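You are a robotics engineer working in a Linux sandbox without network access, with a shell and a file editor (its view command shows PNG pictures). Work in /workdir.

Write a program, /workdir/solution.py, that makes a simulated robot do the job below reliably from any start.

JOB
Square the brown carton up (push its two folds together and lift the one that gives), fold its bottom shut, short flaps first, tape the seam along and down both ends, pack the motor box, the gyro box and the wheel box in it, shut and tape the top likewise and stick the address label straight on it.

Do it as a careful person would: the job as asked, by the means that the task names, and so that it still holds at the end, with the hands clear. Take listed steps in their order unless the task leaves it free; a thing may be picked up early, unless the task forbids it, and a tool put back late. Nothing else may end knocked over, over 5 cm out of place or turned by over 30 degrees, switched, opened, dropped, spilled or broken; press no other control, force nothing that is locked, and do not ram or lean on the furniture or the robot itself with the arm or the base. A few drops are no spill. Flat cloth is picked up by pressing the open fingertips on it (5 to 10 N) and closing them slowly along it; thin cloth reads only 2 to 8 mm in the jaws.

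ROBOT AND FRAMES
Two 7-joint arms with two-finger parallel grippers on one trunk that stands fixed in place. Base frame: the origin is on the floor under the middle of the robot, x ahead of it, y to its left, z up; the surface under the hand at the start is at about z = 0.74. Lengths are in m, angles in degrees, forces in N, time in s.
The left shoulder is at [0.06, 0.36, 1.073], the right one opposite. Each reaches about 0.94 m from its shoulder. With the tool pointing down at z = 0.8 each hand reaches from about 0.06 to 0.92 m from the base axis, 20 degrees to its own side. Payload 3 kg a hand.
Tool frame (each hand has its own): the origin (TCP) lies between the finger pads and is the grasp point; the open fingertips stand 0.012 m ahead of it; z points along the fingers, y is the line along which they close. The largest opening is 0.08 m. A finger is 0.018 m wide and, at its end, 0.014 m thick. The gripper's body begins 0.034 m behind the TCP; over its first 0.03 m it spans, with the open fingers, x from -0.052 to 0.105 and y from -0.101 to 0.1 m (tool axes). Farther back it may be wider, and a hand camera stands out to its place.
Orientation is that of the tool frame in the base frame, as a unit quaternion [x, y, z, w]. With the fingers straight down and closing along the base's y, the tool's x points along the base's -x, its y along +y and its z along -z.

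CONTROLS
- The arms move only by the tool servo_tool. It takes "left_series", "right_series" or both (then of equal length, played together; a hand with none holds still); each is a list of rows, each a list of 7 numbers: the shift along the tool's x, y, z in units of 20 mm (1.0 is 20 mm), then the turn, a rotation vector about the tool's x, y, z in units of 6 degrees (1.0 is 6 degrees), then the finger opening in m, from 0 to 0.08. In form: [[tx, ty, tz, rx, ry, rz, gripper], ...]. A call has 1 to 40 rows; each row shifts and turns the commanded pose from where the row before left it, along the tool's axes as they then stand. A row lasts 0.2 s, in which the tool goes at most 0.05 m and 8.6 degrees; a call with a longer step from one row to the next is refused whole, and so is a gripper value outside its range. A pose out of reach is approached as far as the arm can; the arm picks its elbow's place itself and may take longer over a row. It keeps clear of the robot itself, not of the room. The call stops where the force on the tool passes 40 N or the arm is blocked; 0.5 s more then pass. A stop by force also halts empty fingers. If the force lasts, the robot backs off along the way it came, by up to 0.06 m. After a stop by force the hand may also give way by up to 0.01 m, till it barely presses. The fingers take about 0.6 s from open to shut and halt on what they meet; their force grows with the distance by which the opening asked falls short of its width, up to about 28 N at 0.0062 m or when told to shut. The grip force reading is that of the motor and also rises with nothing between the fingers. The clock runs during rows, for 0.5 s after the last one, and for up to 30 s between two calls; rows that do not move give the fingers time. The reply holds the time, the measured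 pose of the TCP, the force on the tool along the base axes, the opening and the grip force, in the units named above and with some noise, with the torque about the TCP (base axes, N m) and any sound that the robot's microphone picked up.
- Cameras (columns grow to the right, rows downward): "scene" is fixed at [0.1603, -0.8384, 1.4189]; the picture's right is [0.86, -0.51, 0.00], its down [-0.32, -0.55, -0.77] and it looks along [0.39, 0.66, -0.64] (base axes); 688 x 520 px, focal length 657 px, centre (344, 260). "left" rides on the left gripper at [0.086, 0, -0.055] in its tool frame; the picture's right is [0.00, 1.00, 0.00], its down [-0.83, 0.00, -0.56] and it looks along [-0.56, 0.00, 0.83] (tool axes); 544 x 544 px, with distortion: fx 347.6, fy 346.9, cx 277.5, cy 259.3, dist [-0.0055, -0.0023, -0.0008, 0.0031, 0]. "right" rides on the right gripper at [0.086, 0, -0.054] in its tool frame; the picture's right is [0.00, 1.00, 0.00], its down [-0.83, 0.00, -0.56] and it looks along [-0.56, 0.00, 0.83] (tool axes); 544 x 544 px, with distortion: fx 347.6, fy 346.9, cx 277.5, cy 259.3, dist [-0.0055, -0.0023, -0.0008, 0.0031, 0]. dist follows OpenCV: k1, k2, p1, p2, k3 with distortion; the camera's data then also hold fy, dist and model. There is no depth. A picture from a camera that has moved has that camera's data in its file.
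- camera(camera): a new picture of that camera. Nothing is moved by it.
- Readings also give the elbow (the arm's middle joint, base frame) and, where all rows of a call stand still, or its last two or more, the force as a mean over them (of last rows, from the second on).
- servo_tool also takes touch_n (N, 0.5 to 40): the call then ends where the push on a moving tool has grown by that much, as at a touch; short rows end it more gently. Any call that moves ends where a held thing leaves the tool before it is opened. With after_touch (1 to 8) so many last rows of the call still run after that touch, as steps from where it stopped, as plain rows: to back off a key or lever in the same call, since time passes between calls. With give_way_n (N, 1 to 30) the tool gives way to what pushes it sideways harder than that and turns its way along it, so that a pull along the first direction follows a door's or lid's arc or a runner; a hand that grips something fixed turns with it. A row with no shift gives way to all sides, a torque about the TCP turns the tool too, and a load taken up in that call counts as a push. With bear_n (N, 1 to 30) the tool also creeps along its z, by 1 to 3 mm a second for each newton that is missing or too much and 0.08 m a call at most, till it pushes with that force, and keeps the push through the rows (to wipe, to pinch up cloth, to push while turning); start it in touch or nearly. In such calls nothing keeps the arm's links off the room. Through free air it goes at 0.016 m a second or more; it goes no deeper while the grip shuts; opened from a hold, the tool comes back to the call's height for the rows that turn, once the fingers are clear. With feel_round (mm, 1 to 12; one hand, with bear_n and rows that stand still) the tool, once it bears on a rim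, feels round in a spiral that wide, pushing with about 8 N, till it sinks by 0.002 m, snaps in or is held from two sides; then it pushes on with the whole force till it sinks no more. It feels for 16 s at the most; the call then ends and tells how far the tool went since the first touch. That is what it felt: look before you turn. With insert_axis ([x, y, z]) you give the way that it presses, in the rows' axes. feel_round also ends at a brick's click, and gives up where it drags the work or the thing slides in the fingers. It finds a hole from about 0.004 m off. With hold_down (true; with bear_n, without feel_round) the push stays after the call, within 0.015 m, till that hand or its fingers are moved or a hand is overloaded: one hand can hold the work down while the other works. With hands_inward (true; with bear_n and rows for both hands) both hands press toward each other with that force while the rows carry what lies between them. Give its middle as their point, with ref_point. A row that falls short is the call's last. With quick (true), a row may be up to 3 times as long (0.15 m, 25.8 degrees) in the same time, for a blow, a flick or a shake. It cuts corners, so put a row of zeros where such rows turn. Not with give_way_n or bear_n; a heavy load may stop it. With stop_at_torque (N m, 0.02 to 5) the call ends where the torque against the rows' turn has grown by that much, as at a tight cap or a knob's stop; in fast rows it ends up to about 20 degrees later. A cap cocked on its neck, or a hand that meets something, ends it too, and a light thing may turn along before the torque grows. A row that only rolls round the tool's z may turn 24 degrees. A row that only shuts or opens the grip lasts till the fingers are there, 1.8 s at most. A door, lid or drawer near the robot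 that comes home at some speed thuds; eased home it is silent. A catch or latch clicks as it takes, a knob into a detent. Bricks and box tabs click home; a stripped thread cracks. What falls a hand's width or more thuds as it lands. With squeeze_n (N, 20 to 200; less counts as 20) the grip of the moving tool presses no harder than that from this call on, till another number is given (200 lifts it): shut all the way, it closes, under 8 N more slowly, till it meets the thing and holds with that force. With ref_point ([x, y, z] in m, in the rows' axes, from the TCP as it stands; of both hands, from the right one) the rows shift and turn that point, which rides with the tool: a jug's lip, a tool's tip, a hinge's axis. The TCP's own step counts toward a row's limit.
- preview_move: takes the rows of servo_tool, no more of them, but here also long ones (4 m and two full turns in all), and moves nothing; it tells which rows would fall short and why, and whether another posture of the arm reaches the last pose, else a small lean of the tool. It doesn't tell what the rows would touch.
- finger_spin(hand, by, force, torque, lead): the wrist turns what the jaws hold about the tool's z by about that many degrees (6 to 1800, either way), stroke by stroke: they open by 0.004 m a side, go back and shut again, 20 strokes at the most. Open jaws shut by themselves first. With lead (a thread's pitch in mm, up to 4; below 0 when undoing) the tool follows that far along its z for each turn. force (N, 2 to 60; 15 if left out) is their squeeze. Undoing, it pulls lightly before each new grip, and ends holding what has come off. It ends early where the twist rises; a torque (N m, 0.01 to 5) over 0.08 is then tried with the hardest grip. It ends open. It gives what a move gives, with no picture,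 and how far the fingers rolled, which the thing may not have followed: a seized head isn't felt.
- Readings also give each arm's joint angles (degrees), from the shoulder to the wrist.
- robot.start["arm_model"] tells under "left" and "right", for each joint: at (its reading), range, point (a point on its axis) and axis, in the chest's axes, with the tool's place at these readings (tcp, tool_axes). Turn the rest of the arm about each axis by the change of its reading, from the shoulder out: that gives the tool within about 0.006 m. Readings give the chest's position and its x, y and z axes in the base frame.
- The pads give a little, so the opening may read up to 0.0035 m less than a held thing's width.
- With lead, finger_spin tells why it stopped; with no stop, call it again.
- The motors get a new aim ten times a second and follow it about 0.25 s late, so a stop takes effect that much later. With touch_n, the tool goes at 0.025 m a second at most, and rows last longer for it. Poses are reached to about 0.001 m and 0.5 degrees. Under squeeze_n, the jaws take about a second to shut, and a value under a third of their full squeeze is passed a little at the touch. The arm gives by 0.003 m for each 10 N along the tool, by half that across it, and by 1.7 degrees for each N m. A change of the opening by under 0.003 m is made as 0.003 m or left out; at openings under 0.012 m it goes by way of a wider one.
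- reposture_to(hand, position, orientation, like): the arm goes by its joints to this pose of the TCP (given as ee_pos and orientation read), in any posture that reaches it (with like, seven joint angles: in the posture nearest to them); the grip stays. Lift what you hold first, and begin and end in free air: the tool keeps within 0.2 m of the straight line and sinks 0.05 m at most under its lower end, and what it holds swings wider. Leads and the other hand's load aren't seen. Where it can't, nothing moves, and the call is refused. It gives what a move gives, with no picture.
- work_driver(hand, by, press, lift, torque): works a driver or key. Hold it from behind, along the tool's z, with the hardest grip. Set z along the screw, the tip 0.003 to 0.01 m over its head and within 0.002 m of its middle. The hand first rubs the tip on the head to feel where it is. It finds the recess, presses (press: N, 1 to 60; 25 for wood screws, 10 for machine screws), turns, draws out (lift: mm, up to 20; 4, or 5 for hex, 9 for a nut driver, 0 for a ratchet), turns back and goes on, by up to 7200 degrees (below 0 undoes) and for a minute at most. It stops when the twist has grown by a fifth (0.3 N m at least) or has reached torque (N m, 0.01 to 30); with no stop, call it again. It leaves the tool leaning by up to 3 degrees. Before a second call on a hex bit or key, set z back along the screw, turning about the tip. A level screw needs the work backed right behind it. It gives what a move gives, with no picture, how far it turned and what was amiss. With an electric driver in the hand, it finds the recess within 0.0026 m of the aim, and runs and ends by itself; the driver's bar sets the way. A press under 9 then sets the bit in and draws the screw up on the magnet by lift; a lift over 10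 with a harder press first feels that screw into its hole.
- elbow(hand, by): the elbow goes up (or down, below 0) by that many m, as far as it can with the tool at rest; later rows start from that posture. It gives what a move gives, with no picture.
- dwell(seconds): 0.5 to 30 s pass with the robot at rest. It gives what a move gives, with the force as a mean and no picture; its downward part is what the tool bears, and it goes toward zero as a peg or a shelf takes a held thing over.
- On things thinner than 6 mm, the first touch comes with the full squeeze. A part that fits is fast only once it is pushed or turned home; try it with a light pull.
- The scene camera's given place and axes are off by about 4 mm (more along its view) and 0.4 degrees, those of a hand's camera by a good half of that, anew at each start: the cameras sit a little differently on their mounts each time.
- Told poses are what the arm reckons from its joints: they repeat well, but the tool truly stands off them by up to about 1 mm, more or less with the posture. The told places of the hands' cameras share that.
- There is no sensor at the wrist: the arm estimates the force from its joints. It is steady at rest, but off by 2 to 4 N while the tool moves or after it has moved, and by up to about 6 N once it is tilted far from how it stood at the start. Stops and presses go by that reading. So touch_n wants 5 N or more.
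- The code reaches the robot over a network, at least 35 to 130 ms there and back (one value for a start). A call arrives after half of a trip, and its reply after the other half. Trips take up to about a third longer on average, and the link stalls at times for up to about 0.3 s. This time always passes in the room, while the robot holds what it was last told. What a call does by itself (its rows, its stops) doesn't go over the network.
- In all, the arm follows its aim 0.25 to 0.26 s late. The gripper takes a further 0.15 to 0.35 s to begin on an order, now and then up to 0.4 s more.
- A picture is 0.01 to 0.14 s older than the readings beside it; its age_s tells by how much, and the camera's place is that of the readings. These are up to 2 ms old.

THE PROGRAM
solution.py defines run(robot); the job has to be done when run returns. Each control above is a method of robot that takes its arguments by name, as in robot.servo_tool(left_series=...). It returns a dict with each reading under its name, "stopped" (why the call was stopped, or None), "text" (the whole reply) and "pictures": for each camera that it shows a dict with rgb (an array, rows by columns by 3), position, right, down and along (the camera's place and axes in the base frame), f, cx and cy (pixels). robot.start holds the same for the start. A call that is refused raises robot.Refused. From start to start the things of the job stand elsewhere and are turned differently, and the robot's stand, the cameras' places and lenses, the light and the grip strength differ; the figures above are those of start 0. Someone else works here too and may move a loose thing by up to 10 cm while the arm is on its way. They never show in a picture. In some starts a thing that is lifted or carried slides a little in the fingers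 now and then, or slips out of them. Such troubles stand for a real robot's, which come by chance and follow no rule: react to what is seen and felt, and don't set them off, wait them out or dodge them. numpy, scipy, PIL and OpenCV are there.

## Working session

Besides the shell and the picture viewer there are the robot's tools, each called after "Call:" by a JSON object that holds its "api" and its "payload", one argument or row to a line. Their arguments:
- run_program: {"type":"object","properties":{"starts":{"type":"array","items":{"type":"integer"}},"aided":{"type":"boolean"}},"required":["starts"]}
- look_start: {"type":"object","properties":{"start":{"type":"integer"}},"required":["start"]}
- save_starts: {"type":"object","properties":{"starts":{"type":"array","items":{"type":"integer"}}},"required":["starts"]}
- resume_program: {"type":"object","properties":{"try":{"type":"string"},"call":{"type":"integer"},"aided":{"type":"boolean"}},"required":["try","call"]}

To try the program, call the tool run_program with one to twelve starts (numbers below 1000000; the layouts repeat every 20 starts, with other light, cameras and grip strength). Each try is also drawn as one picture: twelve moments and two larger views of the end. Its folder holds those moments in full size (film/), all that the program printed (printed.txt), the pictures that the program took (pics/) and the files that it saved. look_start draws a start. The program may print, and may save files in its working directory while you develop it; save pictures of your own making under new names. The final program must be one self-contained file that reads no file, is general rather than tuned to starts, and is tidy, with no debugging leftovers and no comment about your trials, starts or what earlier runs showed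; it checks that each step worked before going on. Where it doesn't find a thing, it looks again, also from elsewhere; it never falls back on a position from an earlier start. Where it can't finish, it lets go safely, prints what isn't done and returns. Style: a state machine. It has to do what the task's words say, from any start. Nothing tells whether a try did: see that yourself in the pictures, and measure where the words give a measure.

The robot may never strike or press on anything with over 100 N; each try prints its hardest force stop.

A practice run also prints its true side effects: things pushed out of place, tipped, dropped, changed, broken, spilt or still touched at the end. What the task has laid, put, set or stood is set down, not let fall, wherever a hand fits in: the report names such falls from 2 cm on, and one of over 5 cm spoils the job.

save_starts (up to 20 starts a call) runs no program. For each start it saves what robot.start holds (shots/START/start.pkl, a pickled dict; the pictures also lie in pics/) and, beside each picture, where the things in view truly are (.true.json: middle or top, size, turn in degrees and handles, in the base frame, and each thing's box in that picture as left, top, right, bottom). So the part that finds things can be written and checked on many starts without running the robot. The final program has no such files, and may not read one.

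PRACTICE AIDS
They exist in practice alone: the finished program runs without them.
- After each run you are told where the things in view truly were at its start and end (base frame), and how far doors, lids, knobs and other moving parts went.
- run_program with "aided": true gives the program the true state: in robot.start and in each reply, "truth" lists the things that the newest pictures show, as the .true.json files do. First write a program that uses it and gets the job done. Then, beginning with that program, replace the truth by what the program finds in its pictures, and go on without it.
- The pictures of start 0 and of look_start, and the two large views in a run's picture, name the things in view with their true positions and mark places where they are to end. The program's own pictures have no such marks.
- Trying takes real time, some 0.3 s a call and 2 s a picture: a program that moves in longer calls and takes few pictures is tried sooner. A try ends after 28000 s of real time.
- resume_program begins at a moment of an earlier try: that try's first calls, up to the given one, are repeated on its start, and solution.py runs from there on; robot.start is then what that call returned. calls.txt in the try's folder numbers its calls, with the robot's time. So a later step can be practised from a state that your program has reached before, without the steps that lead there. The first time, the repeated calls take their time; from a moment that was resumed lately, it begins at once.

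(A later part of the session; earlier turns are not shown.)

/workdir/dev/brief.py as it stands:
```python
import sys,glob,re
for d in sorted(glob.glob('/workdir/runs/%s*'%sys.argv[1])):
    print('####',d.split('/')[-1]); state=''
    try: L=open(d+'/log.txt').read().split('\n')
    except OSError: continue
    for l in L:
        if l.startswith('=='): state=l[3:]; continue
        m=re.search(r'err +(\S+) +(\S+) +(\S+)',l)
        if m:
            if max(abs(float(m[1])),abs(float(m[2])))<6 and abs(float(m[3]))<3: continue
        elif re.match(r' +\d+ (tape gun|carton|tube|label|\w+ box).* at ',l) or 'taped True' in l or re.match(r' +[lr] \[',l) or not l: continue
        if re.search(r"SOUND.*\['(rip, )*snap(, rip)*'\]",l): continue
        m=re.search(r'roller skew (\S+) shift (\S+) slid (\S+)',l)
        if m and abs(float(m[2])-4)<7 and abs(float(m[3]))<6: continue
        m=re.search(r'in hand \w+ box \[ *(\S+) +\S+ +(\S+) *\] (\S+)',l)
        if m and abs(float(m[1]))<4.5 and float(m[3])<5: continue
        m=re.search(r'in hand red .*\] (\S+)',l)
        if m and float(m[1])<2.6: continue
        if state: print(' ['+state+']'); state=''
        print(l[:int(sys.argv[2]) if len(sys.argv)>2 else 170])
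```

Call:
{"api": "run_program", "payload": {
  "starts": [53,54,55,56,57,58,59,60,61,62],
  "aided": true
}}

```text
start 53: the program ran to its end; ended at 1073 s after 503 calls; force stops 1, the hardest at 40 N; side effects: none; picture: runs/088_start53/film.png
truly, at the start (base frame, m): brown carton middle [0.519, -0.192, 0.742], turned -117.0 degrees; motor box middle [0.322, -0.079, 0.758], turned -124.0 degrees; brown carton inside top [0.485, -0.175, 0.811], turned -117.0 degrees; gyro box middle [0.306, 0.072, 0.753], turned 11.0 degrees; wheel box middle [0.467, 0.067, 0.755], turned -70.0 degrees; address label middle [0.584, 0.052, 0.815], turned -103.0 degrees; brown carton back wall middle [0.458, -0.312, 0.75], turned to 178.0 degrees (shut 90.0, open 0.0); brown carton back top flap middle [0.528, -0.349, 0.75], turned to 0.0 degrees (shut 90.0, open 0.0); brown carton right wall middle [0.445, -0.337, 0.744], turned to 2.0 degrees (shut 90.0, open 0.0); brown carton right top flap middle [0.512, -0.371, 0.744], turned to -0.0 degrees (shut 90.0, open 0.0); brown carton back bottom flap middle [0.387, -0.276, 0.75], turned to 0.0 degrees (shut 90.0, open 0.0); brown carton right bottom flap middle [0.378, -0.302, 0.744], turned to -0.0 degrees (shut 90.0, open 0.0); label feeder middle [0.621, 0.044, 0.777], turned -103.0 degrees; red tape gun middle [0.49, -0.524, 0.769], turned -9.0 degrees; brown carton front top flap middle [0.59, -0.229, 0.742], turned to 0.0 degrees (shut 90.0, open 0.0); brown carton left wall middle [0.532, -0.168, 0.748], turned to 2.0 degrees (shut 90.0, open 0.0)
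truly, at the end (base frame, m): brown carton middle [0.458, -0.102, 0.786], turned 20.0 degrees; address label middle [0.477, -0.134, 0.833], turned -70.0 degrees; red tape gun middle [0.492, -0.525, 0.769], turned -9.0 degrees; new propeller middle [0.449, -0.66, 0.765], turned 0.0 degrees; label feeder middle [0.621, 0.044, 0.777], turned -103.0 degrees; brown carton back top flap middle [0.498, -0.199, 0.831], turned to 89.8 degrees (shut 90.0, open 0.0); thick washer middle [0.354, -0.752, 0.751], turned 90.0 degrees; brown carton left top flap middle [0.425, -0.188, 0.827], turned to 89.9 degrees (shut 90.0, open 0.0); brown carton back wall middle [0.51, -0.231, 0.786], turned to 91.4 degrees (shut 90.0, open 0.0); yellow video lead middle [0.63, 0.425, 0.743]; brown carton left wall middle [0.393, -0.201, 0.786], turned to 88.6 degrees (shut 90.0, open 0.0); knurled nut middle [0.354, -0.804, 0.753], turned 90.0 degrees
truly, parts that move: brown carton back wall turns from 90 (shut) to 0 (open) degrees: 178 at the start, 49.8 to 178 on the way, 91.4 at the end; brown carton back top flap turns from 90 (shut) to 0 (open) degrees: 0 at the start, -85.2 to 90.4 on the way, 89.8 at the end; brown carton right wall turns from 90 (shut) to 0 (open) degrees: 2 at the start, 2 to 130.2 on the way, 88.6 at the end; brown carton right top flap turns from 90 (shut) to 0 (open) degrees: -0 at the start, -0 to 100.2 on the way, 89.9 at the end; brown carton back bottom flap turns from 90 (shut) to 0 (open) degrees: 0 at the start, -1.6 to 90.4 on the way, 90 at the end; brown carton right bottom flap turns from 90 (shut) to 0 (open) degrees: -0 at the start, -0 to 153.2 on the way, 89.7 at the end; brown carton front top flap turns from 90 (shut) to 0 (open) degrees: 0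 at the start, -83.4 to 90.4 on the way, 90.3 at the end; brown carton left wall turns from 90 (shut) to 0 (open) degrees: 2 at the start, 2 to 130.2 on the way, 88.6 at the end

start 54: the program ran to its end; ended at 1125 s after 553 calls; force stops 3, the hardest at 51 N; side effects: none; picture: runs/088_start54/film.png
truly, at the start (base frame, m): brown carton middle [0.451, -0.052, 0.742], turned -111.0 degrees; motor box middle [0.435, 0.248, 0.758], turned -165.0 degrees; brown carton inside top [0.415, -0.038, 0.811], turned -111.0 degrees; wheel box middle [0.358, 0.141, 0.755], turned 167.0 degrees; address label middle [0.562, 0.187, 0.815], turned -53.0 degrees; carton leaflet middle [0.79, -0.147, 0.873], turned -86.0 degrees; label feeder middle [0.592, 0.21, 0.777], turned -53.0 degrees; brown carton front top flap middle [0.525, -0.081, 0.742], turned to 0.0 degrees (shut 90.0, open 0.0); brown carton left top flap middle [0.531, -0.054, 0.748], turned to 0.0 degrees (shut 90.0, open 0.0); brown carton back top flap middle [0.475, -0.206, 0.75], turned to 0.0 degrees (shut 90.0, open 0.0); brown carton right top flap middle [0.462, -0.231, 0.744], turned to -0.0 degrees (shut 90.0, open 0.0); red tape gun middle [0.471, -0.362, 0.769], turned -7.0 degrees; brown carton left wall middle [0.461, -0.026, 0.748], turned to 2.0 degrees (shut 90.0, open 0.0); brown carton back wall middle [0.402, -0.178, 0.75], turned to 178.0 degrees (shut 90.0, open 0.0); brown carton right wall middle [0.392, -0.203, 0.744], turned to 2.0 degrees (shut 90.0, open 0.0); brown carton left bottom flap middle [0.391, 0.001, 0.748], turned to 0.0 degrees (shut 90.0, open 0.0)
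truly, at the end (base frame, m): brown carton middle [0.493, -0.034, 0.786], turned 23.0 degrees; address label middle [0.515, -0.064, 0.833], turned -66.0 degrees; new propeller middle [0.449, -0.51, 0.765], turned 0.0 degrees; label feeder middle [0.592, 0.21, 0.777], turned -53.0 degrees; thick washer middle [0.354, -0.602, 0.751], turned 90.0 degrees; red tape gun middle [0.472, -0.364, 0.769], turned -6.0 degrees; knurled nut middle [0.354, -0.654, 0.753], turned 90.0 degrees; spinner cone middle [0.354, -0.714, 0.771], turned 90.0 degrees; brown carton front top flap middle [0.506, -0.066, 0.831], turned to 90.3 degrees (shut 90.0, open 0.0); brown carton right top flap middle [0.579, -0.073, 0.827], turned to 89.9 degrees (shut 90.0, open 0.0); broken propeller middle [0.671, -0.673, 0.745], turned -82.0 degrees; brown carton left top flap middle [0.464, -0.121, 0.827], turned to 89.9 degrees (shut 90.0, open 0.0)
truly, parts that move: brown carton front top flap turns from 90 (shut) to 0 (open) degrees: 0 at the start, -84.5 to 90.4 on the way, 90.3 at the end; brown carton left top flap turns from 90 (shut) to 0 (open) degrees: 0 at the start, 0 to 102.8 on the way, 89.9 at the end; brown carton back top flap turns from 90 (shut) to 0 (open) degrees: 0 at the start, -85.1 to 90.4 on the way, 89.9 at the end; brown carton right top flap turns from 90 (shut) to 0 (open) degrees: -0 at the start, -0 to 100.9 on the way, 89.9 at the end; brown carton left wall turns from 90 (shut) to 0 (open) degrees: 2 at the start, 2 to 129.1 on the way, 88.5 at the end; brown carton back wall turns from 90 (shut) to 0 (open) degrees: 178 at the start, 50.9 to 178 on the way, 91.5 at the end; brown carton right wall turns from 90 (shut) to 0 (open) degrees: 2 at the start, 2 to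 129.1 on the way, 88.5 at the end; brown carton left bottom flap turns from 90 (shut) to 0 (open) degrees: 0 at the start, 0 to 156.5 on the way, 89.7 at the end

start 55: the program ran to its end; ended at 790 s after 424 calls; force stops 3, the hardest at 40 N; side effects: none; picture: runs/088_start55/film.png
truly, at the start (base frame, m): brown carton inside top [0.289, -0.104, 0.811], turned -88.0 degrees; wheel box middle [0.457, 0.165, 0.755], turned -121.0 degrees; address label middle [0.566, 0.121, 0.815], turned -72.0 degrees; label feeder middle [0.602, 0.132, 0.777], turned -72.0 degrees; brown carton back top flap middle [0.412, -0.235, 0.75], turned to 0.0 degrees (shut 90.0, open 0.0); carton leaflet middle [0.786, -0.2, 0.873], turned -81.0 degrees; red tape gun middle [0.454, -0.432, 0.769], turned -7.0 degrees; brown carton front top flap middle [0.407, -0.1, 0.742], turned to 0.0 degrees (shut 90.0, open 0.0); brown carton back wall middle [0.333, -0.237, 0.75], turned to 178.0 degrees (shut 90.0, open 0.0); brown carton left top flap middle [0.402, -0.072, 0.748], turned to 0.0 degrees (shut 90.0, open 0.0); brown carton right wall middle [0.334, -0.265, 0.744], turned to 2.0 degrees (shut 90.0, open 0.0); yellow video lead middle [0.63, 0.525, 0.743]; yellow video plug middle [0.747, 0.502, 0.746], turned -90.0 degrees; brown carton left wall middle [0.327, -0.075, 0.748], turned to 2.0 degrees (shut 90.0, open 0.0); yellow video plug middle [0.747, 0.548, 0.746], turned -90.0 degrees; brown carton back bottom flap middle [0.254, -0.24, 0.75], turned to 0.0 degrees (shut 90.0, open 0.0)
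truly, at the end (base frame, m): brown carton middle [0.52, -0.097, 0.853], turned -168.0 degrees; motor box middle [0.313, 0.085, 0.758], turned -10.0 degrees; brown carton inside top [0.534, -0.165, 0.892], turned -168.0 degrees; new propeller middle [0.449, -0.56, 0.765], turned 0.0 degrees; thick washer middle [0.354, -0.652, 0.751], turned 90.0 degrees; brown carton back bottom flap middle [0.539, -0.207, 0.918], turned to 53.2 degrees (shut 90.0, open 0.0); brown carton back wall middle [0.545, -0.234, 0.853], turned to 91.4 degrees (shut 90.0, open 0.0); knurled nut middle [0.354, -0.704, 0.753], turned 90.0 degrees; brown carton right bottom flap middle [0.471, -0.179, 0.893], turned to 90.6 degrees (shut 90.0, open 0.0); spinner cone middle [0.354, -0.764, 0.771], turned 90.0 degrees; brown carton right wall middle [0.437, -0.185, 0.853], turned to 88.6 degrees (shut 90.0, open 0.0); brown carton front bottom flap middle [0.525, -0.124, 0.918], turned to 53.2 degrees (shut 90.0, open 0.0); brown carton back top flap middle [0.545, -0.233, 0.774], turned to 1.0 degrees (shut 90.0, open 0.0); brown carton left bottom flap middle [0.593, -0.152, 0.891], turned to 93.9 degrees (shut 90.0, open 0.0); broken propeller middle [0.671, -0.723, 0.745], turned -82.0 degrees
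truly, parts that move: brown carton back top flap turns from 90 (shut) to 0 (open) degrees: 0 at the start, -0.2 to 2.8 on the way, 1 at the end; brown carton front top flap turns from 90 (shut) to 0 (open) degrees: 0 at the start, -1.3 to 1.4 on the way, -0.5 at the end; brown carton back wall turns from 90 (shut) to 0 (open) degrees: 178 at the start, 50.7 to 178 on the way, 91.4 at the end; brown carton left top flap turns from 90 (shut) to 0 (open) degrees: 0 at the start, 0 to 1.3 on the way, 1.3 at the end; brown carton right wall turns from 90 (shut) to 0 (open) degrees: 2 at the start, 2 to 129.3 on the way, 88.6 at the end; brown carton left wall turns from 90 (shut) to 0 (open) degrees: 2 at the start, 2 to 129.3 on the way, 88.7 at the end; brown carton back bottom flap turns from 90 (shut) to 0 (open) degrees: 0 at the start, -1.5 to 90.6 on the way, 53.2 at the end; brown carton left bottom flap turns from 90 (shut) to 0 (open) degrees: 0 at the start, 0 to 157.7 on the way, 93.9 at the end

start 56: the program ran to its end; ended at 1221 s after 619 calls; force stops 0; side effects: none; picture: runs/088_start56/film.png
truly, at the start (base frame, m): brown carton middle [0.467, -0.186, 0.742], turned -1.0 degrees; motor box middle [0.39, 0.089, 0.758], turned 152.0 degrees; brown carton inside top [0.466, -0.225, 0.811], turned -1.0 degrees; gyro box middle [0.466, 0.177, 0.753], turned -90.0 degrees; wheel box middle [0.505, 0.01, 0.755], turned 76.0 degrees; address label middle [0.616, 0.101, 0.815], turned -107.0 degrees; red tape gun middle [0.534, -0.424, 0.769], turned -6.0 degrees; label feeder middle [0.652, 0.09, 0.777], turned -107.0 degrees; brown carton back bottom flap middle [0.6, -0.268, 0.75], turned to 0.0 degrees (shut 90.0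, open 0.0); brown carton front bottom flap middle [0.465, -0.265, 0.742], turned to 0.0 degrees (shut 90.0, open 0.0); brown carton right bottom flap middle [0.627, -0.265, 0.744], turned to -0.0 degrees (shut 90.0, open 0.0); brown carton left bottom flap middle [0.437, -0.26, 0.748], turned to 0.0 degrees (shut 90.0, open 0.0); new propeller middle [0.499, -0.56, 0.765], turned 0.0 degrees; brown carton left top flap middle [0.441, -0.11, 0.748], turned to 0.0 degrees (shut 90.0, open 0.0); brown carton front top flap middle [0.469, -0.107, 0.742], turned to 0.0 degrees (shut 90.0, open 0.0); brown carton back wall middle [0.602, -0.189, 0.75], turned to 178.0 degrees (shut 90.0, open 0.0)
truly, at the end (base frame, m): brown carton middle [0.492, -0.09, 0.786], turned 17.0 degrees; address label middle [0.503, -0.125, 0.833], turned -72.0 degrees; new propeller middle [0.499, -0.56, 0.765], turned 0.0 degrees; red tape gun middle [0.522, -0.451, 0.769], turned 15.0 degrees; thick washer middle [0.404, -0.652, 0.751], turned 90.0 degrees; knurled nut middle [0.404, -0.704, 0.753], turned 90.0 degrees; spinner cone middle [0.404, -0.764, 0.771], turned 90.0 degrees; label feeder middle [0.652, 0.09, 0.777], turned -107.0 degrees; brown carton back top flap middle [0.526, -0.188, 0.831], turned to 89.9 degrees (shut 90.0, open 0.0); brown carton left top flap middle [0.454, -0.173, 0.827], turned to 89.8 degrees (shut 90.0, open 0.0); brown carton back wall middle [0.536, -0.221, 0.786], turned to 91.6 degrees (shut 90.0, open 0.0); brown carton front top flap middle [0.502, -0.122, 0.831], turned to 90.2 degrees (shut 90.0, open 0.0); brown carton left wall middle [0.422, -0.184, 0.786], turned to 88.4 degrees (shut 90.0, open 0.0)
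truly, parts that move: brown carton back bottom flap turns from 90 (shut) to 0 (open) degrees: 0 at the start, -1.6 to 90.4 on the way, 90 at the end; brown carton front bottom flap turns from 90 (shut) to 0 (open) degrees: 0 at the start, -1.4 to 90.5 on the way, 90 at the end; brown carton right bottom flap turns from 90 (shut) to 0 (open) degrees: -0 at the start, -0 to 150.5 on the way, 89.7 at the end; brown carton left bottom flap turns from 90 (shut) to 0 (open) degrees: 0 at the start, 0 to 158.5 on the way, 89.8 at the end; brown carton left top flap turns from 90 (shut) to 0 (open) degrees: 0 at the start, 0 to 97.7 on the way, 89.8 at the end; brown carton front top flap turns from 90 (shut) to 0 (open) degrees: 0 at the start, -84.5 to 90.4 on the way, 90.2 at the end; brown carton back wall turns from 90 (shut) to 0 (open) degrees: 178 at the start, 53.2 to 178 on the way, 91.6 at the end; brown carton left wall turns from 90 (shut) to 0 (open) degrees: 2 at the start, 2 to 126.8 on the way, 88.4 at the end

start 57: the program ran to its end; ended at 1073 s after 500 calls; force stops 1, the hardest at 40 N; side effects: none; picture: runs/088_start57/film.png
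truly, at the start (base frame, m): brown carton middle [0.572, -0.144, 0.742], turned -89.0 degrees; motor box middle [0.391, -0.056, 0.758], turned -91.0 degrees; brown carton inside top [0.534, -0.144, 0.811], turned -89.0 degrees; gyro box middle [0.469, 0.01, 0.753], turned 58.0 degrees; wheel box middle [0.56, 0.103, 0.755], turned 12.0 degrees; address label middle [0.691, 0.046, 0.815], turned -107.0 degrees; brown carton back wall middle [0.574, -0.279, 0.75], turned to 178.0 degrees (shut 90.0, open 0.0); brown carton back bottom flap middle [0.495, -0.28, 0.75], turned to 0.0 degrees (shut 90.0, open 0.0); brown carton right bottom flap middle [0.5, -0.307, 0.744], turned to -0.0 degrees (shut 90.0, open 0.0); brown carton back top flap middle [0.654, -0.277, 0.75], turned to 0.0 degrees (shut 90.0, open 0.0); brown carton right top flap middle [0.65, -0.305, 0.744], turned to -0.0 degrees (shut 90.0, open 0.0); red tape gun middle [0.546, -0.435, 0.769], turned -11.0 degrees; brown carton front bottom flap middle [0.493, -0.145, 0.742], turned to 0.0 degrees (shut 90.0, open 0.0); brown carton left wall middle [0.572, -0.116, 0.748], turned to 2.0 degrees (shut 90.0, open 0.0); brown carton left bottom flap middle [0.497, -0.117, 0.748], turned to 0.0 degrees (shut 90.0, open 0.0); brown carton front top flap middle [0.651, -0.142, 0.742], turned to 0.0 degrees (shut 90.0, open 0.0)
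truly, at the end (base frame, m): brown carton middle [0.515, -0.09, 0.786], turned 14.0 degrees; address label middle [0.526, -0.125, 0.833], turned -75.0 degrees; red tape gun middle [0.551, -0.434, 0.769], turned -11.0 degrees; new propeller middle [0.549, -0.66, 0.765], turned 0.0 degrees; thick washer middle [0.454, -0.752, 0.751], turned 90.0 degrees; brown carton back top flap middle [0.544, -0.191, 0.831], turned to 89.9 degrees (shut 90.0, open 0.0); brown carton back wall middle [0.552, -0.224, 0.786], turned to 91.4 degrees (shut 90.0, open 0.0); brown carton left top flap middle [0.473, -0.172, 0.827], turned to 89.9 degrees (shut 90.0, open 0.0); knurled nut middle [0.454, -0.804, 0.753], turned 90.0 degrees; brown carton front top flap middle [0.524, -0.124, 0.831], turned to 90.2 degrees (shut 90.0, open 0.0); brown carton left wall middle [0.44, -0.181, 0.786], turned to 88.6 degrees (shut 90.0, open 0.0)
truly, parts that move: brown carton back wall turns from 90 (shut) to 0 (open) degrees: 178 at the start, 52.1 to 178 on the way, 91.4 at the end; brown carton back bottom flap turns from 90 (shut) to 0 (open) degrees: 0 at the start, -1.6 to 90.5 on the way, 90 at the end; brown carton right bottom flap turns from 90 (shut) to 0 (open) degrees: -0 at the start, -0 to 155.2 on the way, 89.7 at the end; brown carton back top flap turns from 90 (shut) to 0 (open) degrees: 0 at the start, -89.4 to 90.4 on the way, 89.9 at the end; brown carton right top flap turns from 90 (shut) to 0 (open) degrees: -0 at the start, -0 to 98.4 on the way, 89.9 at the end; brown carton front bottom flap turns from 90 (shut) to 0 (open) degrees: 0 at the start, -1.3 to 90.5 on the way, 90 at the end; brown carton left wall turns from 90 (shut) to 0 (open) degrees: 2 at the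 start, 2 to 127.9 on the way, 88.6 at the end; brown carton left bottom flap turns from 90 (shut) to 0 (open) degrees: 0 at the start, 0 to 154.3 on the way, 89.7 at the end

start 58: the program ran to its end; ended at 960 s after 454 calls; force stops 0; side effects: none; picture: runs/088_start58/film.png
truly, at the start (base frame, m): brown carton middle [0.498, -0.193, 0.742], turned -116.0 degrees; motor box middle [0.344, 0.009, 0.758], turned -91.0 degrees; brown carton inside top [0.464, -0.176, 0.811], turned -116.0 degrees; gyro box middle [0.353, -0.082, 0.753], turned 95.0 degrees; wheel box middle [0.433, 0.055, 0.755], turned -95.0 degrees; address label middle [0.635, 0.0, 0.815], turned -68.0 degrees; label feeder middle [0.67, 0.015, 0.777], turned -68.0 degrees; brown carton back top flap middle [0.511, -0.349, 0.75], turned to 0.0 degrees (shut 90.0, open 0.0); brown carton back wall middle [0.44, -0.315, 0.75], turned to 178.0 degrees (shut 90.0, open 0.0); red tape gun middle [0.561, -0.511, 0.769], turned -2.0 degrees; brown carton right bottom flap middle [0.36, -0.307, 0.744], turned to -0.0 degrees (shut 90.0, open 0.0); brown carton back bottom flap middle [0.369, -0.28, 0.75], turned to 0.0 degrees (shut 90.0, open 0.0); brown carton front top flap middle [0.57, -0.228, 0.742], turned to 0.0 degrees (shut 90.0, open 0.0); brown carton left top flap middle [0.578, -0.201, 0.748], turned to 0.0 degrees (shut 90.0, open 0.0); new propeller middle [0.499, -0.66, 0.765], turned 0.0 degrees; brown carton left wall middle [0.51, -0.168, 0.748], turned to 2.0 degrees (shut 90.0, open 0.0)
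truly, at the end (base frame, m): brown carton middle [0.502, -0.148, 0.786], turned 15.0 degrees; address label middle [0.515, -0.183, 0.833], turned -75.0 degrees; red tape gun middle [0.571, -0.516, 0.769], turned -8.0 degrees; new propeller middle [0.499, -0.66, 0.765], turned 0.0 degrees; brown carton back top flap middle [0.532, -0.248, 0.831], turned to 89.9 degrees (shut 90.0, open 0.0); brown carton left top flap middle [0.461, -0.23, 0.827], turned to 89.8 degrees (shut 90.0, open 0.0); brown carton back wall middle [0.541, -0.282, 0.786], turned to 91.4 degrees (shut 90.0, open 0.0); thick washer middle [0.404, -0.752, 0.751], turned 90.0 degrees; brown carton left wall middle [0.428, -0.24, 0.786], turned to 88.6 degrees (shut 90.0, open 0.0); brown carton front top flap middle [0.511, -0.182, 0.831], turned to 90.2 degrees (shut 90.0, open 0.0); brown carton right top flap middle [0.582, -0.2, 0.827], turned to 89.9 degrees (shut 90.0, open 0.0); knurled nut middle [0.404, -0.804, 0.753], turned 90.0 degrees
truly, parts that move: brown carton back top flap turns from 90 (shut) to 0 (open) degrees: 0 at the start, -84.2 to 90.4 on the way, 89.9 at the end; brown carton back wall turns from 90 (shut) to 0 (open) degrees: 178 at the start, 49.6 to 178 on the way, 91.4 at the end; brown carton right bottom flap turns from 90 (shut) to 0 (open) degrees: -0 at the start, -0 to 150.7 on the way, 89.7 at the end; brown carton back bottom flap turns from 90 (shut) to 0 (open) degrees: 0 at the start, -1.5 to 90.4 on the way, 90 at the end; brown carton front top flap turns from 90 (shut) to 0 (open) degrees: 0 at the start, -83.9 to 90.4 on the way, 90.2 at the end; brown carton left top flap turns from 90 (shut) to 0 (open) degrees: 0 at the start, 0 to 98.3 on the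 way, 89.8 at the end; brown carton left wall turns from 90 (shut) to 0 (open) degrees: 2 at the start, 2 to 130.4 on the way, 88.6 at the end; brown carton left bottom flap turns from 90 (shut) to 0 (open) degrees: 0 at the start, 0 to 155.6 on the way, 89.7 at the end

start 59: the program ran to its end; ended at 910 s after 500 calls; force stops 2, the hardest at 40 N; side effects: none; picture: runs/088_start59/film.png
truly, at the start (base frame, m): motor box middle [0.37, 0.043, 0.758], turned 42.0 degrees; brown carton inside top [0.478, -0.194, 0.811], turned -22.0 degrees; gyro box middle [0.385, 0.213, 0.753], turned 41.0 degrees; wheel box middle [0.511, 0.178, 0.755], turned -134.0 degrees; address label middle [0.553, 0.053, 0.815], turned -109.0 degrees; brown carton back bottom flap middle [0.588, -0.283, 0.75], turned to 0.0 degrees (shut 90.0, open 0.0); red tape gun middle [0.548, -0.417, 0.769], turned 18.0 degrees; brown carton back wall middle [0.618, -0.21, 0.75], turned to 178.0 degrees (shut 90.0, open 0.0); brown carton front bottom flap middle [0.463, -0.232, 0.742], turned to 0.0 degrees (shut 90.0, open 0.0); brown carton back top flap middle [0.648, -0.136, 0.75], turned to 0.0 degrees (shut 90.0, open 0.0); brown carton left bottom flap middle [0.439, -0.218, 0.748], turned to 0.0 degrees (shut 90.0, open 0.0); brown carton left wall middle [0.467, -0.148, 0.748], turned to 2.0 degrees (shut 90.0, open 0.0); label feeder middle [0.589, 0.04, 0.777], turned -109.0 degrees; brown carton front top flap middle [0.523, -0.085, 0.742], turned to 0.0 degrees (shut 90.0, open 0.0); brown carton left top flap middle [0.496, -0.078, 0.748], turned to 0.0 degrees (shut 90.0, open 0.0); carton leaflet middle [0.866, -0.115, 0.873], turned -85.0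 degrees
truly, at the end (base frame, m): brown carton middle [0.501, -0.067, 0.853], turned -166.0 degrees; motor box middle [0.429, 0.1, 0.758], turned 27.0 degrees; brown carton inside top [0.518, -0.134, 0.892], turned -166.0 degrees; gyro box middle [0.385, 0.213, 0.753], turned 41.0 degrees; wheel box middle [0.511, 0.178, 0.755], turned -124.0 degrees; address label middle [0.553, 0.053, 0.815], turned -109.0 degrees; new propeller middle [0.499, -0.56, 0.765], turned 0.0 degrees; thick washer middle [0.404, -0.652, 0.751], turned 90.0 degrees; red tape gun middle [0.556, -0.417, 0.769], turned 19.0 degrees; knurled nut middle [0.404, -0.704, 0.753], turned 90.0 degrees; brown carton front bottom flap middle [0.51, -0.101, 0.897], turned to 90.4 degrees (shut 90.0, open 0.0); label feeder middle [0.589, 0.04, 0.777], turned -109.0 degrees; spinner cone middle [0.404, -0.764, 0.771], turned 90.0 degrees; brown carton back wall middle [0.528, -0.203, 0.853], turned to 92.9 degrees (shut 90.0, open 0.0); brown carton back bottom flap middle [0.52, -0.17, 0.898], turned to 90.1 degrees (shut 90.0, open 0.0); brown carton right bottom flap middle [0.455, -0.152, 0.893], turned to 90.9 degrees (shut 90.0, open 0.0)
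truly, parts that move: brown carton back bottom flap turns from 90 (shut) to 0 (open) degrees: 0 at the start, -1.5 to 90.4 on the way, 90.1 at the end; brown carton back wall turns from 90 (shut) to 0 (open) degrees: 178 at the start, 56.2 to 178 on the way, 92.9 at the end; brown carton front bottom flap turns from 90 (shut) to 0 (open) degrees: 0 at the start, -1.2 to 90.4 on the way, 90.4 at the end; brown carton back top flap turns from 90 (shut) to 0 (open) degrees: 0 at the start, 0 to 2.4 on the way, 1.2 at the end; brown carton left bottom flap turns from 90 (shut) to 0 (open) degrees: 0 at the start, 0 to 155 on the way, 92.3 at the end; brown carton left wall turns from 90 (shut) to 0 (open) degrees: 2 at the start, 2 to 123.8 on the way, 87.1 at the end; brown carton front top flap turns from 90 (shut) to 0 (open) degrees: 0 at the start, -0.7 to 1.6 on the way, 0.3 at the end; brown carton left top flap turns from 90 (shut) to 0 (open) degrees: 0 at the start, 0 to 0 on the way, 0 at the end

start 60: the program ran to its end; ended at 337 s after 188 calls; force stops 0; side effects: none; picture: runs/088_start60/film.png
truly, at the start (base frame, m): brown carton middle [0.479, -0.247, 0.742], turned -110.0 degrees; motor box middle [0.318, -0.075, 0.758], turned 129.0 degrees; brown carton inside top [0.443, -0.234, 0.811], turned -110.0 degrees; gyro box middle [0.344, 0.023, 0.753], turned 149.0 degrees; wheel box middle [0.497, -0.043, 0.755], turned 80.0 degrees; address label middle [0.575, -0.051, 0.815], turned -88.0 degrees; brown carton back wall middle [0.432, -0.374, 0.75], turned to 178.0 degrees (shut 90.0, open 0.0); brown carton back top flap middle [0.507, -0.401, 0.75], turned to 0.0 degrees (shut 90.0, open 0.0); brown carton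 right wall middle [0.423, -0.4, 0.744], turned to 2.0 degrees (shut 90.0, open 0.0); brown carton right top flap middle [0.494, -0.426, 0.744], turned to -0.0 degrees (shut 90.0, open 0.0); brown carton back bottom flap middle [0.358, -0.347, 0.75], turned to 0.0 degrees (shut 90.0, open 0.0); brown carton right bottom flap middle [0.352, -0.374, 0.744], turned to -0.0 degrees (shut 90.0, open 0.0); brown carton front top flap middle [0.553, -0.274, 0.742], turned to 0.0 degrees (shut 90.0, open 0.0); brown carton left wall middle [0.488, -0.221, 0.748], turned to 2.0 degrees (shut 90.0, open 0.0); brown carton left top flap middle [0.559, -0.247, 0.748], turned to 0.0 degrees (shut 90.0, open 0.0); brown carton front bottom flap middle [0.404, -0.22, 0.742], turned to 0.0 degrees (shut 90.0, open 0.0)
truly, at the end (base frame, m): brown carton middle [0.534, -0.193, 0.853], turned -159.0 degrees; motor box middle [0.314, -0.069, 0.758], turned 135.0 degrees; brown carton inside top [0.559, -0.257, 0.892], turned -159.0 degrees; gyro box middle [0.344, 0.023, 0.753], turned 149.0 degrees; wheel box middle [0.468, 0.006, 0.755], turned 109.0 degrees; brown carton right bottom flap middle [0.463, -0.294, 0.928], turned to 0.0 degrees (shut 90.0, open 0.0); brown carton back bottom flap middle [0.573, -0.326, 0.932], turned to 0.0 degrees (shut 90.0, open 0.0); brown carton right wall middle [0.463, -0.294, 0.853], turned to 85.2 degrees (shut 90.0, open 0.0); brown carton back wall middle [0.573, -0.326, 0.853], turned to 94.8 degrees (shut 90.0, open 0.0); red tape gun middle [0.544, -0.535, 0.769], turned -4.0 degrees; new propeller middle [0.449, -0.71, 0.765], turned 0.0 degrees; brown carton front bottom flap middle [0.534, -0.193, 0.932], turned to 0.1 degrees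 (shut 90.0, open 0.0); brown carton right top flap middle [0.463, -0.294, 0.778], turned to -0.0 degrees (shut 90.0, open 0.0); brown carton back top flap middle [0.573, -0.326, 0.774], turned to 0.1 degrees (shut 90.0, open 0.0); brown carton left bottom flap middle [0.644, -0.225, 0.928], turned to 0.0 degrees (shut 90.0, open 0.0); yellow video lead middle [0.63, 0.375, 0.743]
truly, parts that move: brown carton back wall turns from 90 (shut) to 0 (open) degrees: 178 at the start, 49.9 to 178 on the way, 94.8 at the end; brown carton back top flap turns from 90 (shut) to 0 (open) degrees: 0 at the start, 0 to 0.1 on the way, 0.1 at the end; brown carton right wall turns from 90 (shut) to 0 (open) degrees: 2 at the start, 2 to 130.1 on the way, 85.2 at the end; brown carton right top flap turns from 90 (shut) to 0 (open) degrees: -0 at the start, -0 to -0 on the way, -0 at the end; brown carton back bottom flap turns from 90 (shut) to 0 (open) degrees: 0 at the start, -1.6 to 0.1 on the way, 0 at the end; brown carton right bottom flap turns from 90 (shut) to 0 (open) degrees: -0 at the start, -0 to -0 on the way, 0 at the end; brown carton front top flap turns from 90 (shut) to 0 (open) degrees: 0 at the start, 0 to 1.2 on the way, 1.2 at the end; brown carton left wall turns from 90 (shut) to 0 (open) degrees: 2 at the start, 2 to 130.1 on the way, 85.2 at the end

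start 61: the program ran to its end; ended at 350 s after 188 calls; force stops 0; side effects: none; picture: runs/088_start61/film.png
truly, at the start (base frame, m): brown carton middle [0.47, -0.267, 0.742], turned -1.0 degrees; motor box middle [0.328, -0.058, 0.758], turned 0.0 degrees; brown carton inside top [0.469, -0.306, 0.811], turned -1.0 degrees; gyro box middle [0.294, 0.057, 0.753], turned -123.0 degrees; wheel box middle [0.472, -0.012, 0.755], turned -122.0 degrees; address label middle [0.593, -0.069, 0.815], turned -91.0 degrees; label feeder middle [0.631, -0.069, 0.777], turned -91.0 degrees; brown carton left bottom flap middle [0.441, -0.342, 0.748], turned to 0.0 degrees (shut 90.0, open 0.0); brown carton front bottom flap middle [0.468, -0.346, 0.742], turned to 0.0 degrees (shut 90.0, open 0.0); brown carton left wall middle [0.442, -0.267, 0.748], turned to 2.0 degrees (shut 90.0, open 0.0); brown carton back bottom flap middle [0.603, -0.349, 0.75], turned to 0.0 degrees (shut 90.0, open 0.0); red tape gun middle [0.541, -0.554, 0.769], turned 10.0 degrees; brown carton back wall middle [0.605, -0.27, 0.75], turned to 178.0 degrees (shut 90.0, open 0.0); brown carton left top flap middle [0.443, -0.192, 0.748], turned to 0.0 degrees (shut 90.0, open 0.0); brown carton front top flap middle [0.471, -0.188, 0.742], turned to 0.0 degrees (shut 90.0, open 0.0); brown carton back top flap middle [0.606, -0.19, 0.75], turned to 0.0 degrees (shut 90.0, open 0.0)
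truly, at the end (base frame, m): brown carton middle [0.542, -0.2, 0.853], turned -162.0 degrees; motor box middle [0.328, -0.058, 0.758], turned 0.0 degrees; brown carton inside top [0.563, -0.266, 0.892], turned -162.0 degrees; gyro box middle [0.294, 0.057, 0.753], turned -123.0 degrees; wheel box middle [0.474, -0.007, 0.755], turned -154.0 degrees; address label middle [0.593, -0.069, 0.815], turned -91.0 degrees; brown carton back bottom flap middle [0.571, -0.336, 0.932], turned to -0.2 degrees (shut 90.0, open 0.0); brown carton right bottom flap middle [0.464, -0.297, 0.928], turned to 0.0 degrees (shut 90.0, open 0.0); brown carton right wall middle [0.464, -0.298, 0.853], turned to 83.9 degrees (shut 90.0, open 0.0); brown carton back wall middle [0.571, -0.336, 0.853], turned to 96.1 degrees (shut 90.0, open 0.0); red tape gun middle [0.541, -0.554, 0.769], turned 10.0 degrees; brown carton front bottom flap middle [0.542, -0.2, 0.932], turned to 0.1 degrees (shut 90.0, open 0.0); new propeller middle [0.449, -0.71, 0.765], turned 0.0 degrees; brown carton right top flap middle [0.464, -0.297, 0.778], turned to 0.0 degrees (shut 90.0, open 0.0); brown carton back top flap middle [0.571, -0.336, 0.774], turned to -0.1 degrees (shut 90.0, open 0.0); brown carton left bottom flap middle [0.649, -0.239, 0.928], turned to -0.0 degrees (shut 90.0, open 0.0)
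truly, parts that move: brown carton left bottom flap turns from 90 (shut) to 0 (open) degrees: 0 at the start, 0 to 0 on the way, -0 at the end; brown carton front bottom flap turns from 90 (shut) to 0 (open) degrees: 0 at the start, 0 to 0.1 on the way, 0.1 at the end; brown carton left wall turns from 90 (shut) to 0 (open) degrees: 2 at the start, 2 to 128.6 on the way, 83.9 at the end; brown carton back bottom flap turns from 90 (shut) to 0 (open) degrees: 0 at the start, -1.6 to 0 on the way, -0.2 at the end; brown carton back wall turns from 90 (shut) to 0 (open) degrees: 178 at the start, 51.4 to 178 on the way, 96.1 at the end; brown carton left top flap turns from 90 (shut) to 0 (open) degrees: 0 at the start, 0 to 0 on the way, -0 at the end; brown carton front top flap turns from 90 (shut) to 0 (open) degrees: 0 at the start, 0 to 1.3 on the way, 1.3 at the end; brown carton back top flap turns from 90 (shut) to 0 (open) degrees: 0 at the start, -0.1 to 0.3 on the way, -0.1 at the end

start 62: the program ran to its end; ended at 1027 s after 479 calls; force stops 0; side effects: none; picture: runs/088_start62/film.png
truly, at the start (base frame, m): brown carton middle [0.539, -0.096, 0.742], turned -80.0 degrees; motor box middle [0.446, 0.088, 0.758], turned 33.0 degrees; brown carton inside top [0.501, -0.103, 0.811], turned -80.0 degrees; gyro box middle [0.455, 0.21, 0.753], turned 88.0 degrees; wheel box middle [0.644, 0.141, 0.755], turned 132.0 degrees; address label middle [0.699, 0.009, 0.815], turned -102.0 degrees; brown carton back wall middle [0.563, -0.229, 0.75], turned to 178.0 degrees (shut 90.0, open 0.0); brown carton back top flap middle [0.641, -0.214, 0.75], turned to 0.0 degrees (shut 90.0, open 0.0); brown carton right top flap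 middle [0.642, -0.242, 0.744], turned to -0.0 degrees (shut 90.0, open 0.0); red tape gun middle [0.566, -0.394, 0.769], turned 18.0 degrees; brown carton back bottom flap middle [0.486, -0.243, 0.75], turned to 0.0 degrees (shut 90.0, open 0.0); brown carton right bottom flap middle [0.495, -0.269, 0.744], turned to -0.0 degrees (shut 90.0, open 0.0); brown carton front top flap middle [0.617, -0.082, 0.742], turned to 0.0 degrees (shut 90.0, open 0.0); brown carton left wall middle [0.534, -0.069, 0.748], turned to 2.0 degrees (shut 90.0, open 0.0); brown carton front bottom flap middle [0.461, -0.11, 0.742], turned to 0.0 degrees (shut 90.0, open 0.0); brown carton left top flap middle [0.608, -0.055, 0.748], turned to 0.0 degrees (shut 90.0, open 0.0)
truly, at the end (base frame, m): brown carton middle [0.459, -0.082, 0.786], turned 16.0 degrees; address label middle [0.468, -0.119, 0.833], turned -74.0 degrees; new propeller middle [0.549, -0.56, 0.765], turned 0.0 degrees; thick washer middle [0.454, -0.652, 0.751], turned 90.0 degrees; red tape gun middle [0.568, -0.395, 0.769], turned 19.0 degrees; knurled nut middle [0.454, -0.704, 0.753], turned 90.0 degrees; spinner cone middle [0.454, -0.764, 0.771], turned 90.0 degrees; brown carton back top flap middle [0.49, -0.181, 0.831], turned to 89.9 degrees (shut 90.0, open 0.0); brown carton back wall middle [0.5, -0.214, 0.786], turned to 91.4 degrees (shut 90.0, open 0.0); brown carton front top flap middle [0.468, -0.115, 0.831], turned to 90.2 degrees (shut 90.0, open 0.0); brown carton left top flap middle [0.419, -0.164, 0.827], turned to 89.9 degrees (shut 90.0, open 0.0)
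truly, parts that move: brown carton back wall turns from 90 (shut) to 0 (open) degrees: 178 at the start, 49.8 to 178 on the way, 91.4 at the end; brown carton back top flap turns from 90 (shut) to 0 (open) degrees: 0 at the start, -88.3 to 90.4 on the way, 89.9 at the end; brown carton right top flap turns from 90 (shut) to 0 (open) degrees: -0 at the start, -0 to 101.1 on the way, 89.9 at the end; brown carton back bottom flap turns from 90 (shut) to 0 (open) degrees: 0 at the start, -1.6 to 90.4 on the way, 90 at the end; brown carton right bottom flap turns from 90 (shut) to 0 (open) degrees: -0 at the start, -0 to 153 on the way, 89.8 at the end; brown carton front top flap turns from 90 (shut) to 0 (open) degrees: 0 at the start, -84.8 to 90.4 on the way, 90.2 at the end; brown carton left wall turns from 90 (shut) to 0 (open) degrees: 2 at the start, 2 to 130.2 on the way, 88.6 at the end; brown carton front bottom flap turns from 90 (shut) to 0 (open) degrees: 0 at the start, -1.4 to 90.4 on the way, 90.1 at the end
```

```bash
cd /workdir; python3 dev/brief.py 088_start5[3-5] 150
```

```text
#### 088_start53
 [make_room call 13 t=15]
make_room: the motor box has moved
  19 t=29  l[0.320 -0.081 0.839] F[0 -1 1] g44.0 j4=135| r[0.440 -0.520 1.080] F[0 0 1] g80.0 j4=142|  lw=2
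 [place_flat call 57 t=106]
   63 carton at 0.494 -0.254 -113 err  -1.9   5.6   4.0 q0.87
 [pack call 322 t=676]
   in hand wheel box [-4.5  0.   5.4] 4.6 q0.72 true [0.1 0.7 0.2] tilt 0
 [press_label call 474 t=1012]
   STOP 480 stopped in row 8 (right hand): the force on the tool passed its limit at 40 N (the readings are from after the stop); the commanded pose i
press_label: a move was stopped in row 8 (right hand): the force on the tool passed its limit at 40 N
  483 t=1028  l[0.439 0.241 1.079] F[1 -2 -1] g8.5 j4=144| r[0.442 -0.148 0.845] F[2 -1 1] g20.5 j4=149|  btf=89.9 fbf=90 ftf=90.3 ltf=89.9 lw=88.6 | 
 [check_label call 493 t=1053]
end 503 1072.5 not done: []
#### 088_start54
 [make_room call 14 t=16]
   STOP 20 stopped in row 3 (left hand): the force on the tool passed its limit at 40 N (the readings are from after the stop); the commanded pose is 
make_room: a move was stopped in row 3 (left hand): the force on the tool passed its limit at 40 N
  23 t=30  l[0.346 0.140 0.782] F[1 0 3] g54.0 j4=161| r[0.440 -0.520 1.080] F[1 2 -0] g80.1 j4=142|  lw=2 | C [0.451, -0.052, 0.742] yaw -111.0 tilt 
 [place_flat call 49 t=72]
   55 carton at 0.466 -0.111 -40 err   8.0  -1.5   4.4 q0.90
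 [place_flat call 60 t=86]
   66 carton at 0.471 -0.103 -32 err   7.0  -0.5   3.3 q0.90
 [tape call 215 t=418]
   gun in hand [ 0. -0.  0.] [-0. -0. -3.]
 [put_gun_back call 244 t=478]
   gun in hand [1. 0. 1.] [ 1.  0. -3.]
 [pack call 319 t=640]
   332 fit_shape: the gyro box was not found q0.00
pack: the gyro box was not found
  335 t=662  l[0.346 0.250 0.830] F[0 -0 0] g61.5 j4=172| r[0.440 -0.519 1.080] F[2 1 -0] g79.8 j4=142|  fbf=90.3 ftf=-48.2 lbf=90 rbf=90 rw=87.1 | C 
 [fold_short_flaps call 387 t=756]
   STOP 398 stopped in row 19 (right hand): the force on the tool passed its limit at 51 N (the readings are from after the stop); the commanded pose 
   STOP 399 stopped in row 3 (right hand): the force on the tool passed its limit at 42 N (the readings are from after the stop); the commanded pose i
fold_short_flaps: a move was stopped in row 3 (right hand): the force on the tool passed its limit at 42 N
  402 t=784  l[0.405 -0.145 0.841] F[-2 1 2] g54.9 j4=121| r[0.581 -0.068 0.852] F[4 2 4] g54.9 j4=101|  bbf=90 btf=-49 ftf=-48 lbf=89.9 ltf=57 lw=87.
 [put_gun_back call 487 t=984]
   gun in hand [0. 0. 2.] [-0. -0. -3.]
   in hand red [-0.1  0.3 -2.7] 3.0 q0.83 
 [check_label call 543 t=1106]
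end 553 1125.4 not done: []
#### 088_start55
 [place_flat call 60 t=114]
   66 carton at 0.326 -0.179 -82 err   6.7  -4.4   6.0 q0.89
 [square_up call 75 t=138]
   STOP 83 stopped in row 5 (left hand): the force on the tool passed its limit at 40 N (the readings are from after the stop); the commanded pose is 
 [tape call 199 t=422]
   gun in hand [ 2.  0. 10.] [ -3.   0. -19.]
   in hand red [ -4.6  -2.5 -21.4] 24.3 q0.86 
tape: the tape gun has tipped in the fingers
  207 t=435  l[0.469 -0.183 0.914] F[-3 -1 21] g59.9 j4=116| r[0.714 -0.124 1.126] F[0 -1 -5] g22.0 j4=86|  bbf=90.4 fbf=90.5 lbf=94.1 lw=87.1 rbf=93.
 [put_gun_back call 208 t=437]
   gun in hand [ 1. -0. 11.] [ -3.  -0. -18.]
   in hand red [ -5.3  -1.4 -23. ] 26.2 q0.86 
   STOP 214 stopped in row 6 (right hand): the force on the tool passed its limit at 40 N (the readings are from after the stop); the commanded pose i
put_gun_back: a move was stopped in row 6 (right hand): the force on the tool passed its limit at 40 N
  217 t=453  l[0.470 -0.183 0.917] F[1 -1 7] g60.0 j4=116| r[0.417 -0.445 0.770] F[1 -1 -4] g22.0 j4=156|  bbf=86 btf=1.7 fbf=86.7 rbf=93.3 rw=87.1 | 
 [put_gun_back call 218 t=455]
   gun in hand [ 2.  0. 12.] [ -3.  -0. -18.]
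   in hand red [ -5.4  -1.2 -23.1] 26.3 q0.86 
   STOP 223 stopped in row 6 (right hand): the force on the tool passed its limit at 40 N (the readings are from after the stop); the commanded pose i
put_gun_back: a move was stopped in row 6 (right hand): the force on the tool passed its limit at 40 N
  226 t=467  l[0.470 -0.183 0.920] F[1 -1 6] g60.1 j4=116| r[0.418 -0.445 0.772] F[1 -0 -5] g22.0 j4=153|  bbf=82.6 btf=1.7 fbf=83.8 rbf=90.6 rw=87.2 
 [check_tape call 235 t=488]
   245 taped False
   250 taped False
   255 taped False
check_tape: the tape does not hold the seam from end to end
  258 t=508  l[0.627 -0.024 1.079] F[-1 0 0] g79.9 j4=82| r[0.432 -0.312 1.081] F[-0 0 0] g80.0 j4=157|  bbf=53.2 fbf=53.2 lbf=94 lw=87.1 rbf=90.6 | C
 [tape call 282 t=554]
   gun in hand [ 2.  1. 10.] [ -3.  -0. -19.]
   in hand red [ -4.6  -2.  -21.5] 24.4 q0.86 
tape: the tape gun has tipped in the fingers
  290 t=567  l[0.470 -0.183 0.914] F[-3 -0 26] g59.9 j4=116| r[0.716 -0.127 1.127] F[2 -0 -5] g22.0 j4=85|  bbf=90.4 btf=2.3 fbf=90.5 lbf=94 lw=87.1 r
 [check_tape call 300 t=592]
   310 taped False
   315 taped False
   320 taped False
check_tape: the tape does not hold the seam from end to end
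  323 t=613  l[0.631 -0.022 1.080] F[-0 -1 1] g79.9 j4=82| r[0.433 -0.310 1.082] F[1 -1 1] g80.0 j4=157|  bbf=53.2 fbf=53.2 lbf=94 lw=87.1 rbf=90.9 | 
 [tape call 347 t=659]
   gun in hand [1. 0. 9.] [ -3.   1. -19.]
   in hand red [ -4.7  -2.4 -21.7] 24.6 q0.86 
tape: the tape gun has tipped in the fingers
  355 t=673  l[0.473 -0.182 0.914] F[-3 -1 25] g59.9 j4=115| r[0.719 -0.126 1.127] F[0 -2 -5] g22.0 j4=85|  bbf=90.4 btf=2 fbf=90.5 lbf=93.9 lw=87.1 r
 [check_tape call 365 t=697]
   375 taped False
   380 taped False
   385 taped False
check_tape: the tape does not hold the seam from end to end
  388 t=718  l[0.632 -0.021 1.079] F[-2 -2 1] g79.9 j4=81| r[0.435 -0.308 1.082] F[-1 1 -2] g80.0 j4=157|  bbf=53.2 fbf=53.2 lbf=93.9 lw=87.1 rbf=90.9
 [tape call 412 t=763]
   gun in hand [ 3.  1. 11.] [ -2.   1. -19.]
   in hand red [ -4.6  -2.1 -21.4] 24.3 q0.86 
tape: the tape gun has tipped in the fingers
  420 t=776  l[0.474 -0.181 0.914] F[-3 -2 26] g59.9 j4=116| r[0.720 -0.122 1.127] F[-1 -3 -4] g22.0 j4=84|  bbf=90.4 btf=1.9 fbf=90.5 lbf=93.9 lw=87.
end 424 789.9 not done: ['tape the bottom', 'pack the motor box', 'pack the gyro box', 'pack the wheel box', 'fold the top shut', 'tape the top', 'sti
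```

```bash
cd /workdir; python3 dev/brief.py '088_start5[6-9]' 150 | grep -v "^ *[0-9]* t=" | head -150
```

```text
#### 088_start56
 [place_flat call 38 t=66]
   44 carton at 0.544 -0.189 -0 err   8.0  -1.7   0.7 q0.90
 [put_gun_back call 204 t=428]
   gun in hand [ 3.  1. -0.] [ 2.  0. -0.]
 [check_tape call 216 t=454]
   226 taped False
   231 taped False
   236 taped False
check_tape: the tape does not hold the seam from end to end
 [tape call 263 t=515]
   STOP 264 stopped in row 3 (right hand): the held thing left the tool; the commanded pose is now the measured one
tape: a thing has slipped out of the fingers
 [check_tape call 271 t=524]
   281 taped False
   286 taped False
   291 taped False
check_tape: the tape does not hold the seam from end to end
 [pack call 445 t=846]
   in hand wheel box [-6.1  0.   3.9] 4.1 q0.67 true [-1.8  0.4 -0.5] tilt 0
 [check_label call 609 t=1202]
end 619 1221.1 not done: []
#### 088_start57
 [place_flat call 37 t=78]
   43 carton at 0.568 -0.219 -84 err   6.1  -5.5   5.0 q0.91
 [put_gun_back call 206 t=447]
   gun in hand [-3.  0. -1.] [-2. -0. -1.]
 [pack call 255 t=566]
   STOP 270 stopped in row 5 (left hand): the held thing left the tool; the commanded pose is now the measured one
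   STOP 271 stopped in row 9 (left hand): the force on the tool passed its limit at 40 N (the readings are from after the stop); the commanded pose is
pack: a thing has slipped out of the fingers
 [pack call 275 t=595]
   in hand motor box [2.1 0.  2.8] 5.4 q0.61 true [4.  0.7 2.3] tilt 5
 [pack call 299 t=640]
   308 gyro box at 0.410 0.009 90 err  -0.4  -0.9   3.1 q0.86
 [check_label call 490 t=1052]
end 500 1072.6 not done: []
#### 088_start58
 [put_gun_back call 180 t=379]
   gun in hand [-2. -1. -0.] [-3. -0. -0.]
 [check_label call 444 t=941]
end 454 960.2 not done: []
#### 088_start59
 [make_room call 13 t=14]
   16 motor box at 0.376 0.039 43 err   1.6  -6.5   0.7 q0.64
 [square_up call 52 t=78]
   STOP 60 stopped in row 5 (left hand): the force on the tool passed its limit at 40 N (the readings are from after the stop); the commanded pose is 
   STOP 62 stopped in row 12 (left hand): the force on the tool passed its limit at 40 N (the readings are from after the stop); the commanded pose is
 [hold_shut call 156 t=329]
   168 carton at 0.508 -0.132 14 flaps 90 90 90 90 (92 91 90 90) err  -0.3   6.0  -0.8 sh 87.1 q0.92
 [tape call 179 t=373]
   roller skew 5 shift -3.3 slid 0.0 gap 22.0
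tape: the tape did not stick
 [put_gun_back call 203 t=417]
   gun in hand [-3. -0.  0.] [-3. -0. -2.]
 [check_tape call 214 t=442]
   224 taped False
   229 taped False
   234 taped False
check_tape: the tape does not hold the seam from end to end
 [tape call 261 t=505]
   roller skew 5 shift -4.0 slid 0.0 gap 22.0
tape: the tape did not stick
 [put_gun_back call 286 t=550]
   gun in hand [-2. -0.  3.] [-2. -1. -5.]
   in hand red [-0.3 -0.  -5.2] 5.7 q0.85 
 [check_tape call 297 t=576]
   307 taped False
   312 taped False
   317 taped False
check_tape: the tape does not hold the seam from end to end
 [check_tape call 383 t=725]
   393 taped False
   398 taped False
   403 taped False
check_tape: the tape does not hold the seam from end to end
 [check_tape call 476 t=885]
   486 taped False
   491 taped False
   496 taped False
check_tape: the tape does not hold the seam from end to end
end 500 909.7 not done: ['tape the bottom', 'pack the motor box', 'pack the gyro box', 'pack the wheel box', 'fold the top shut', 'tape the top', 'sti
```

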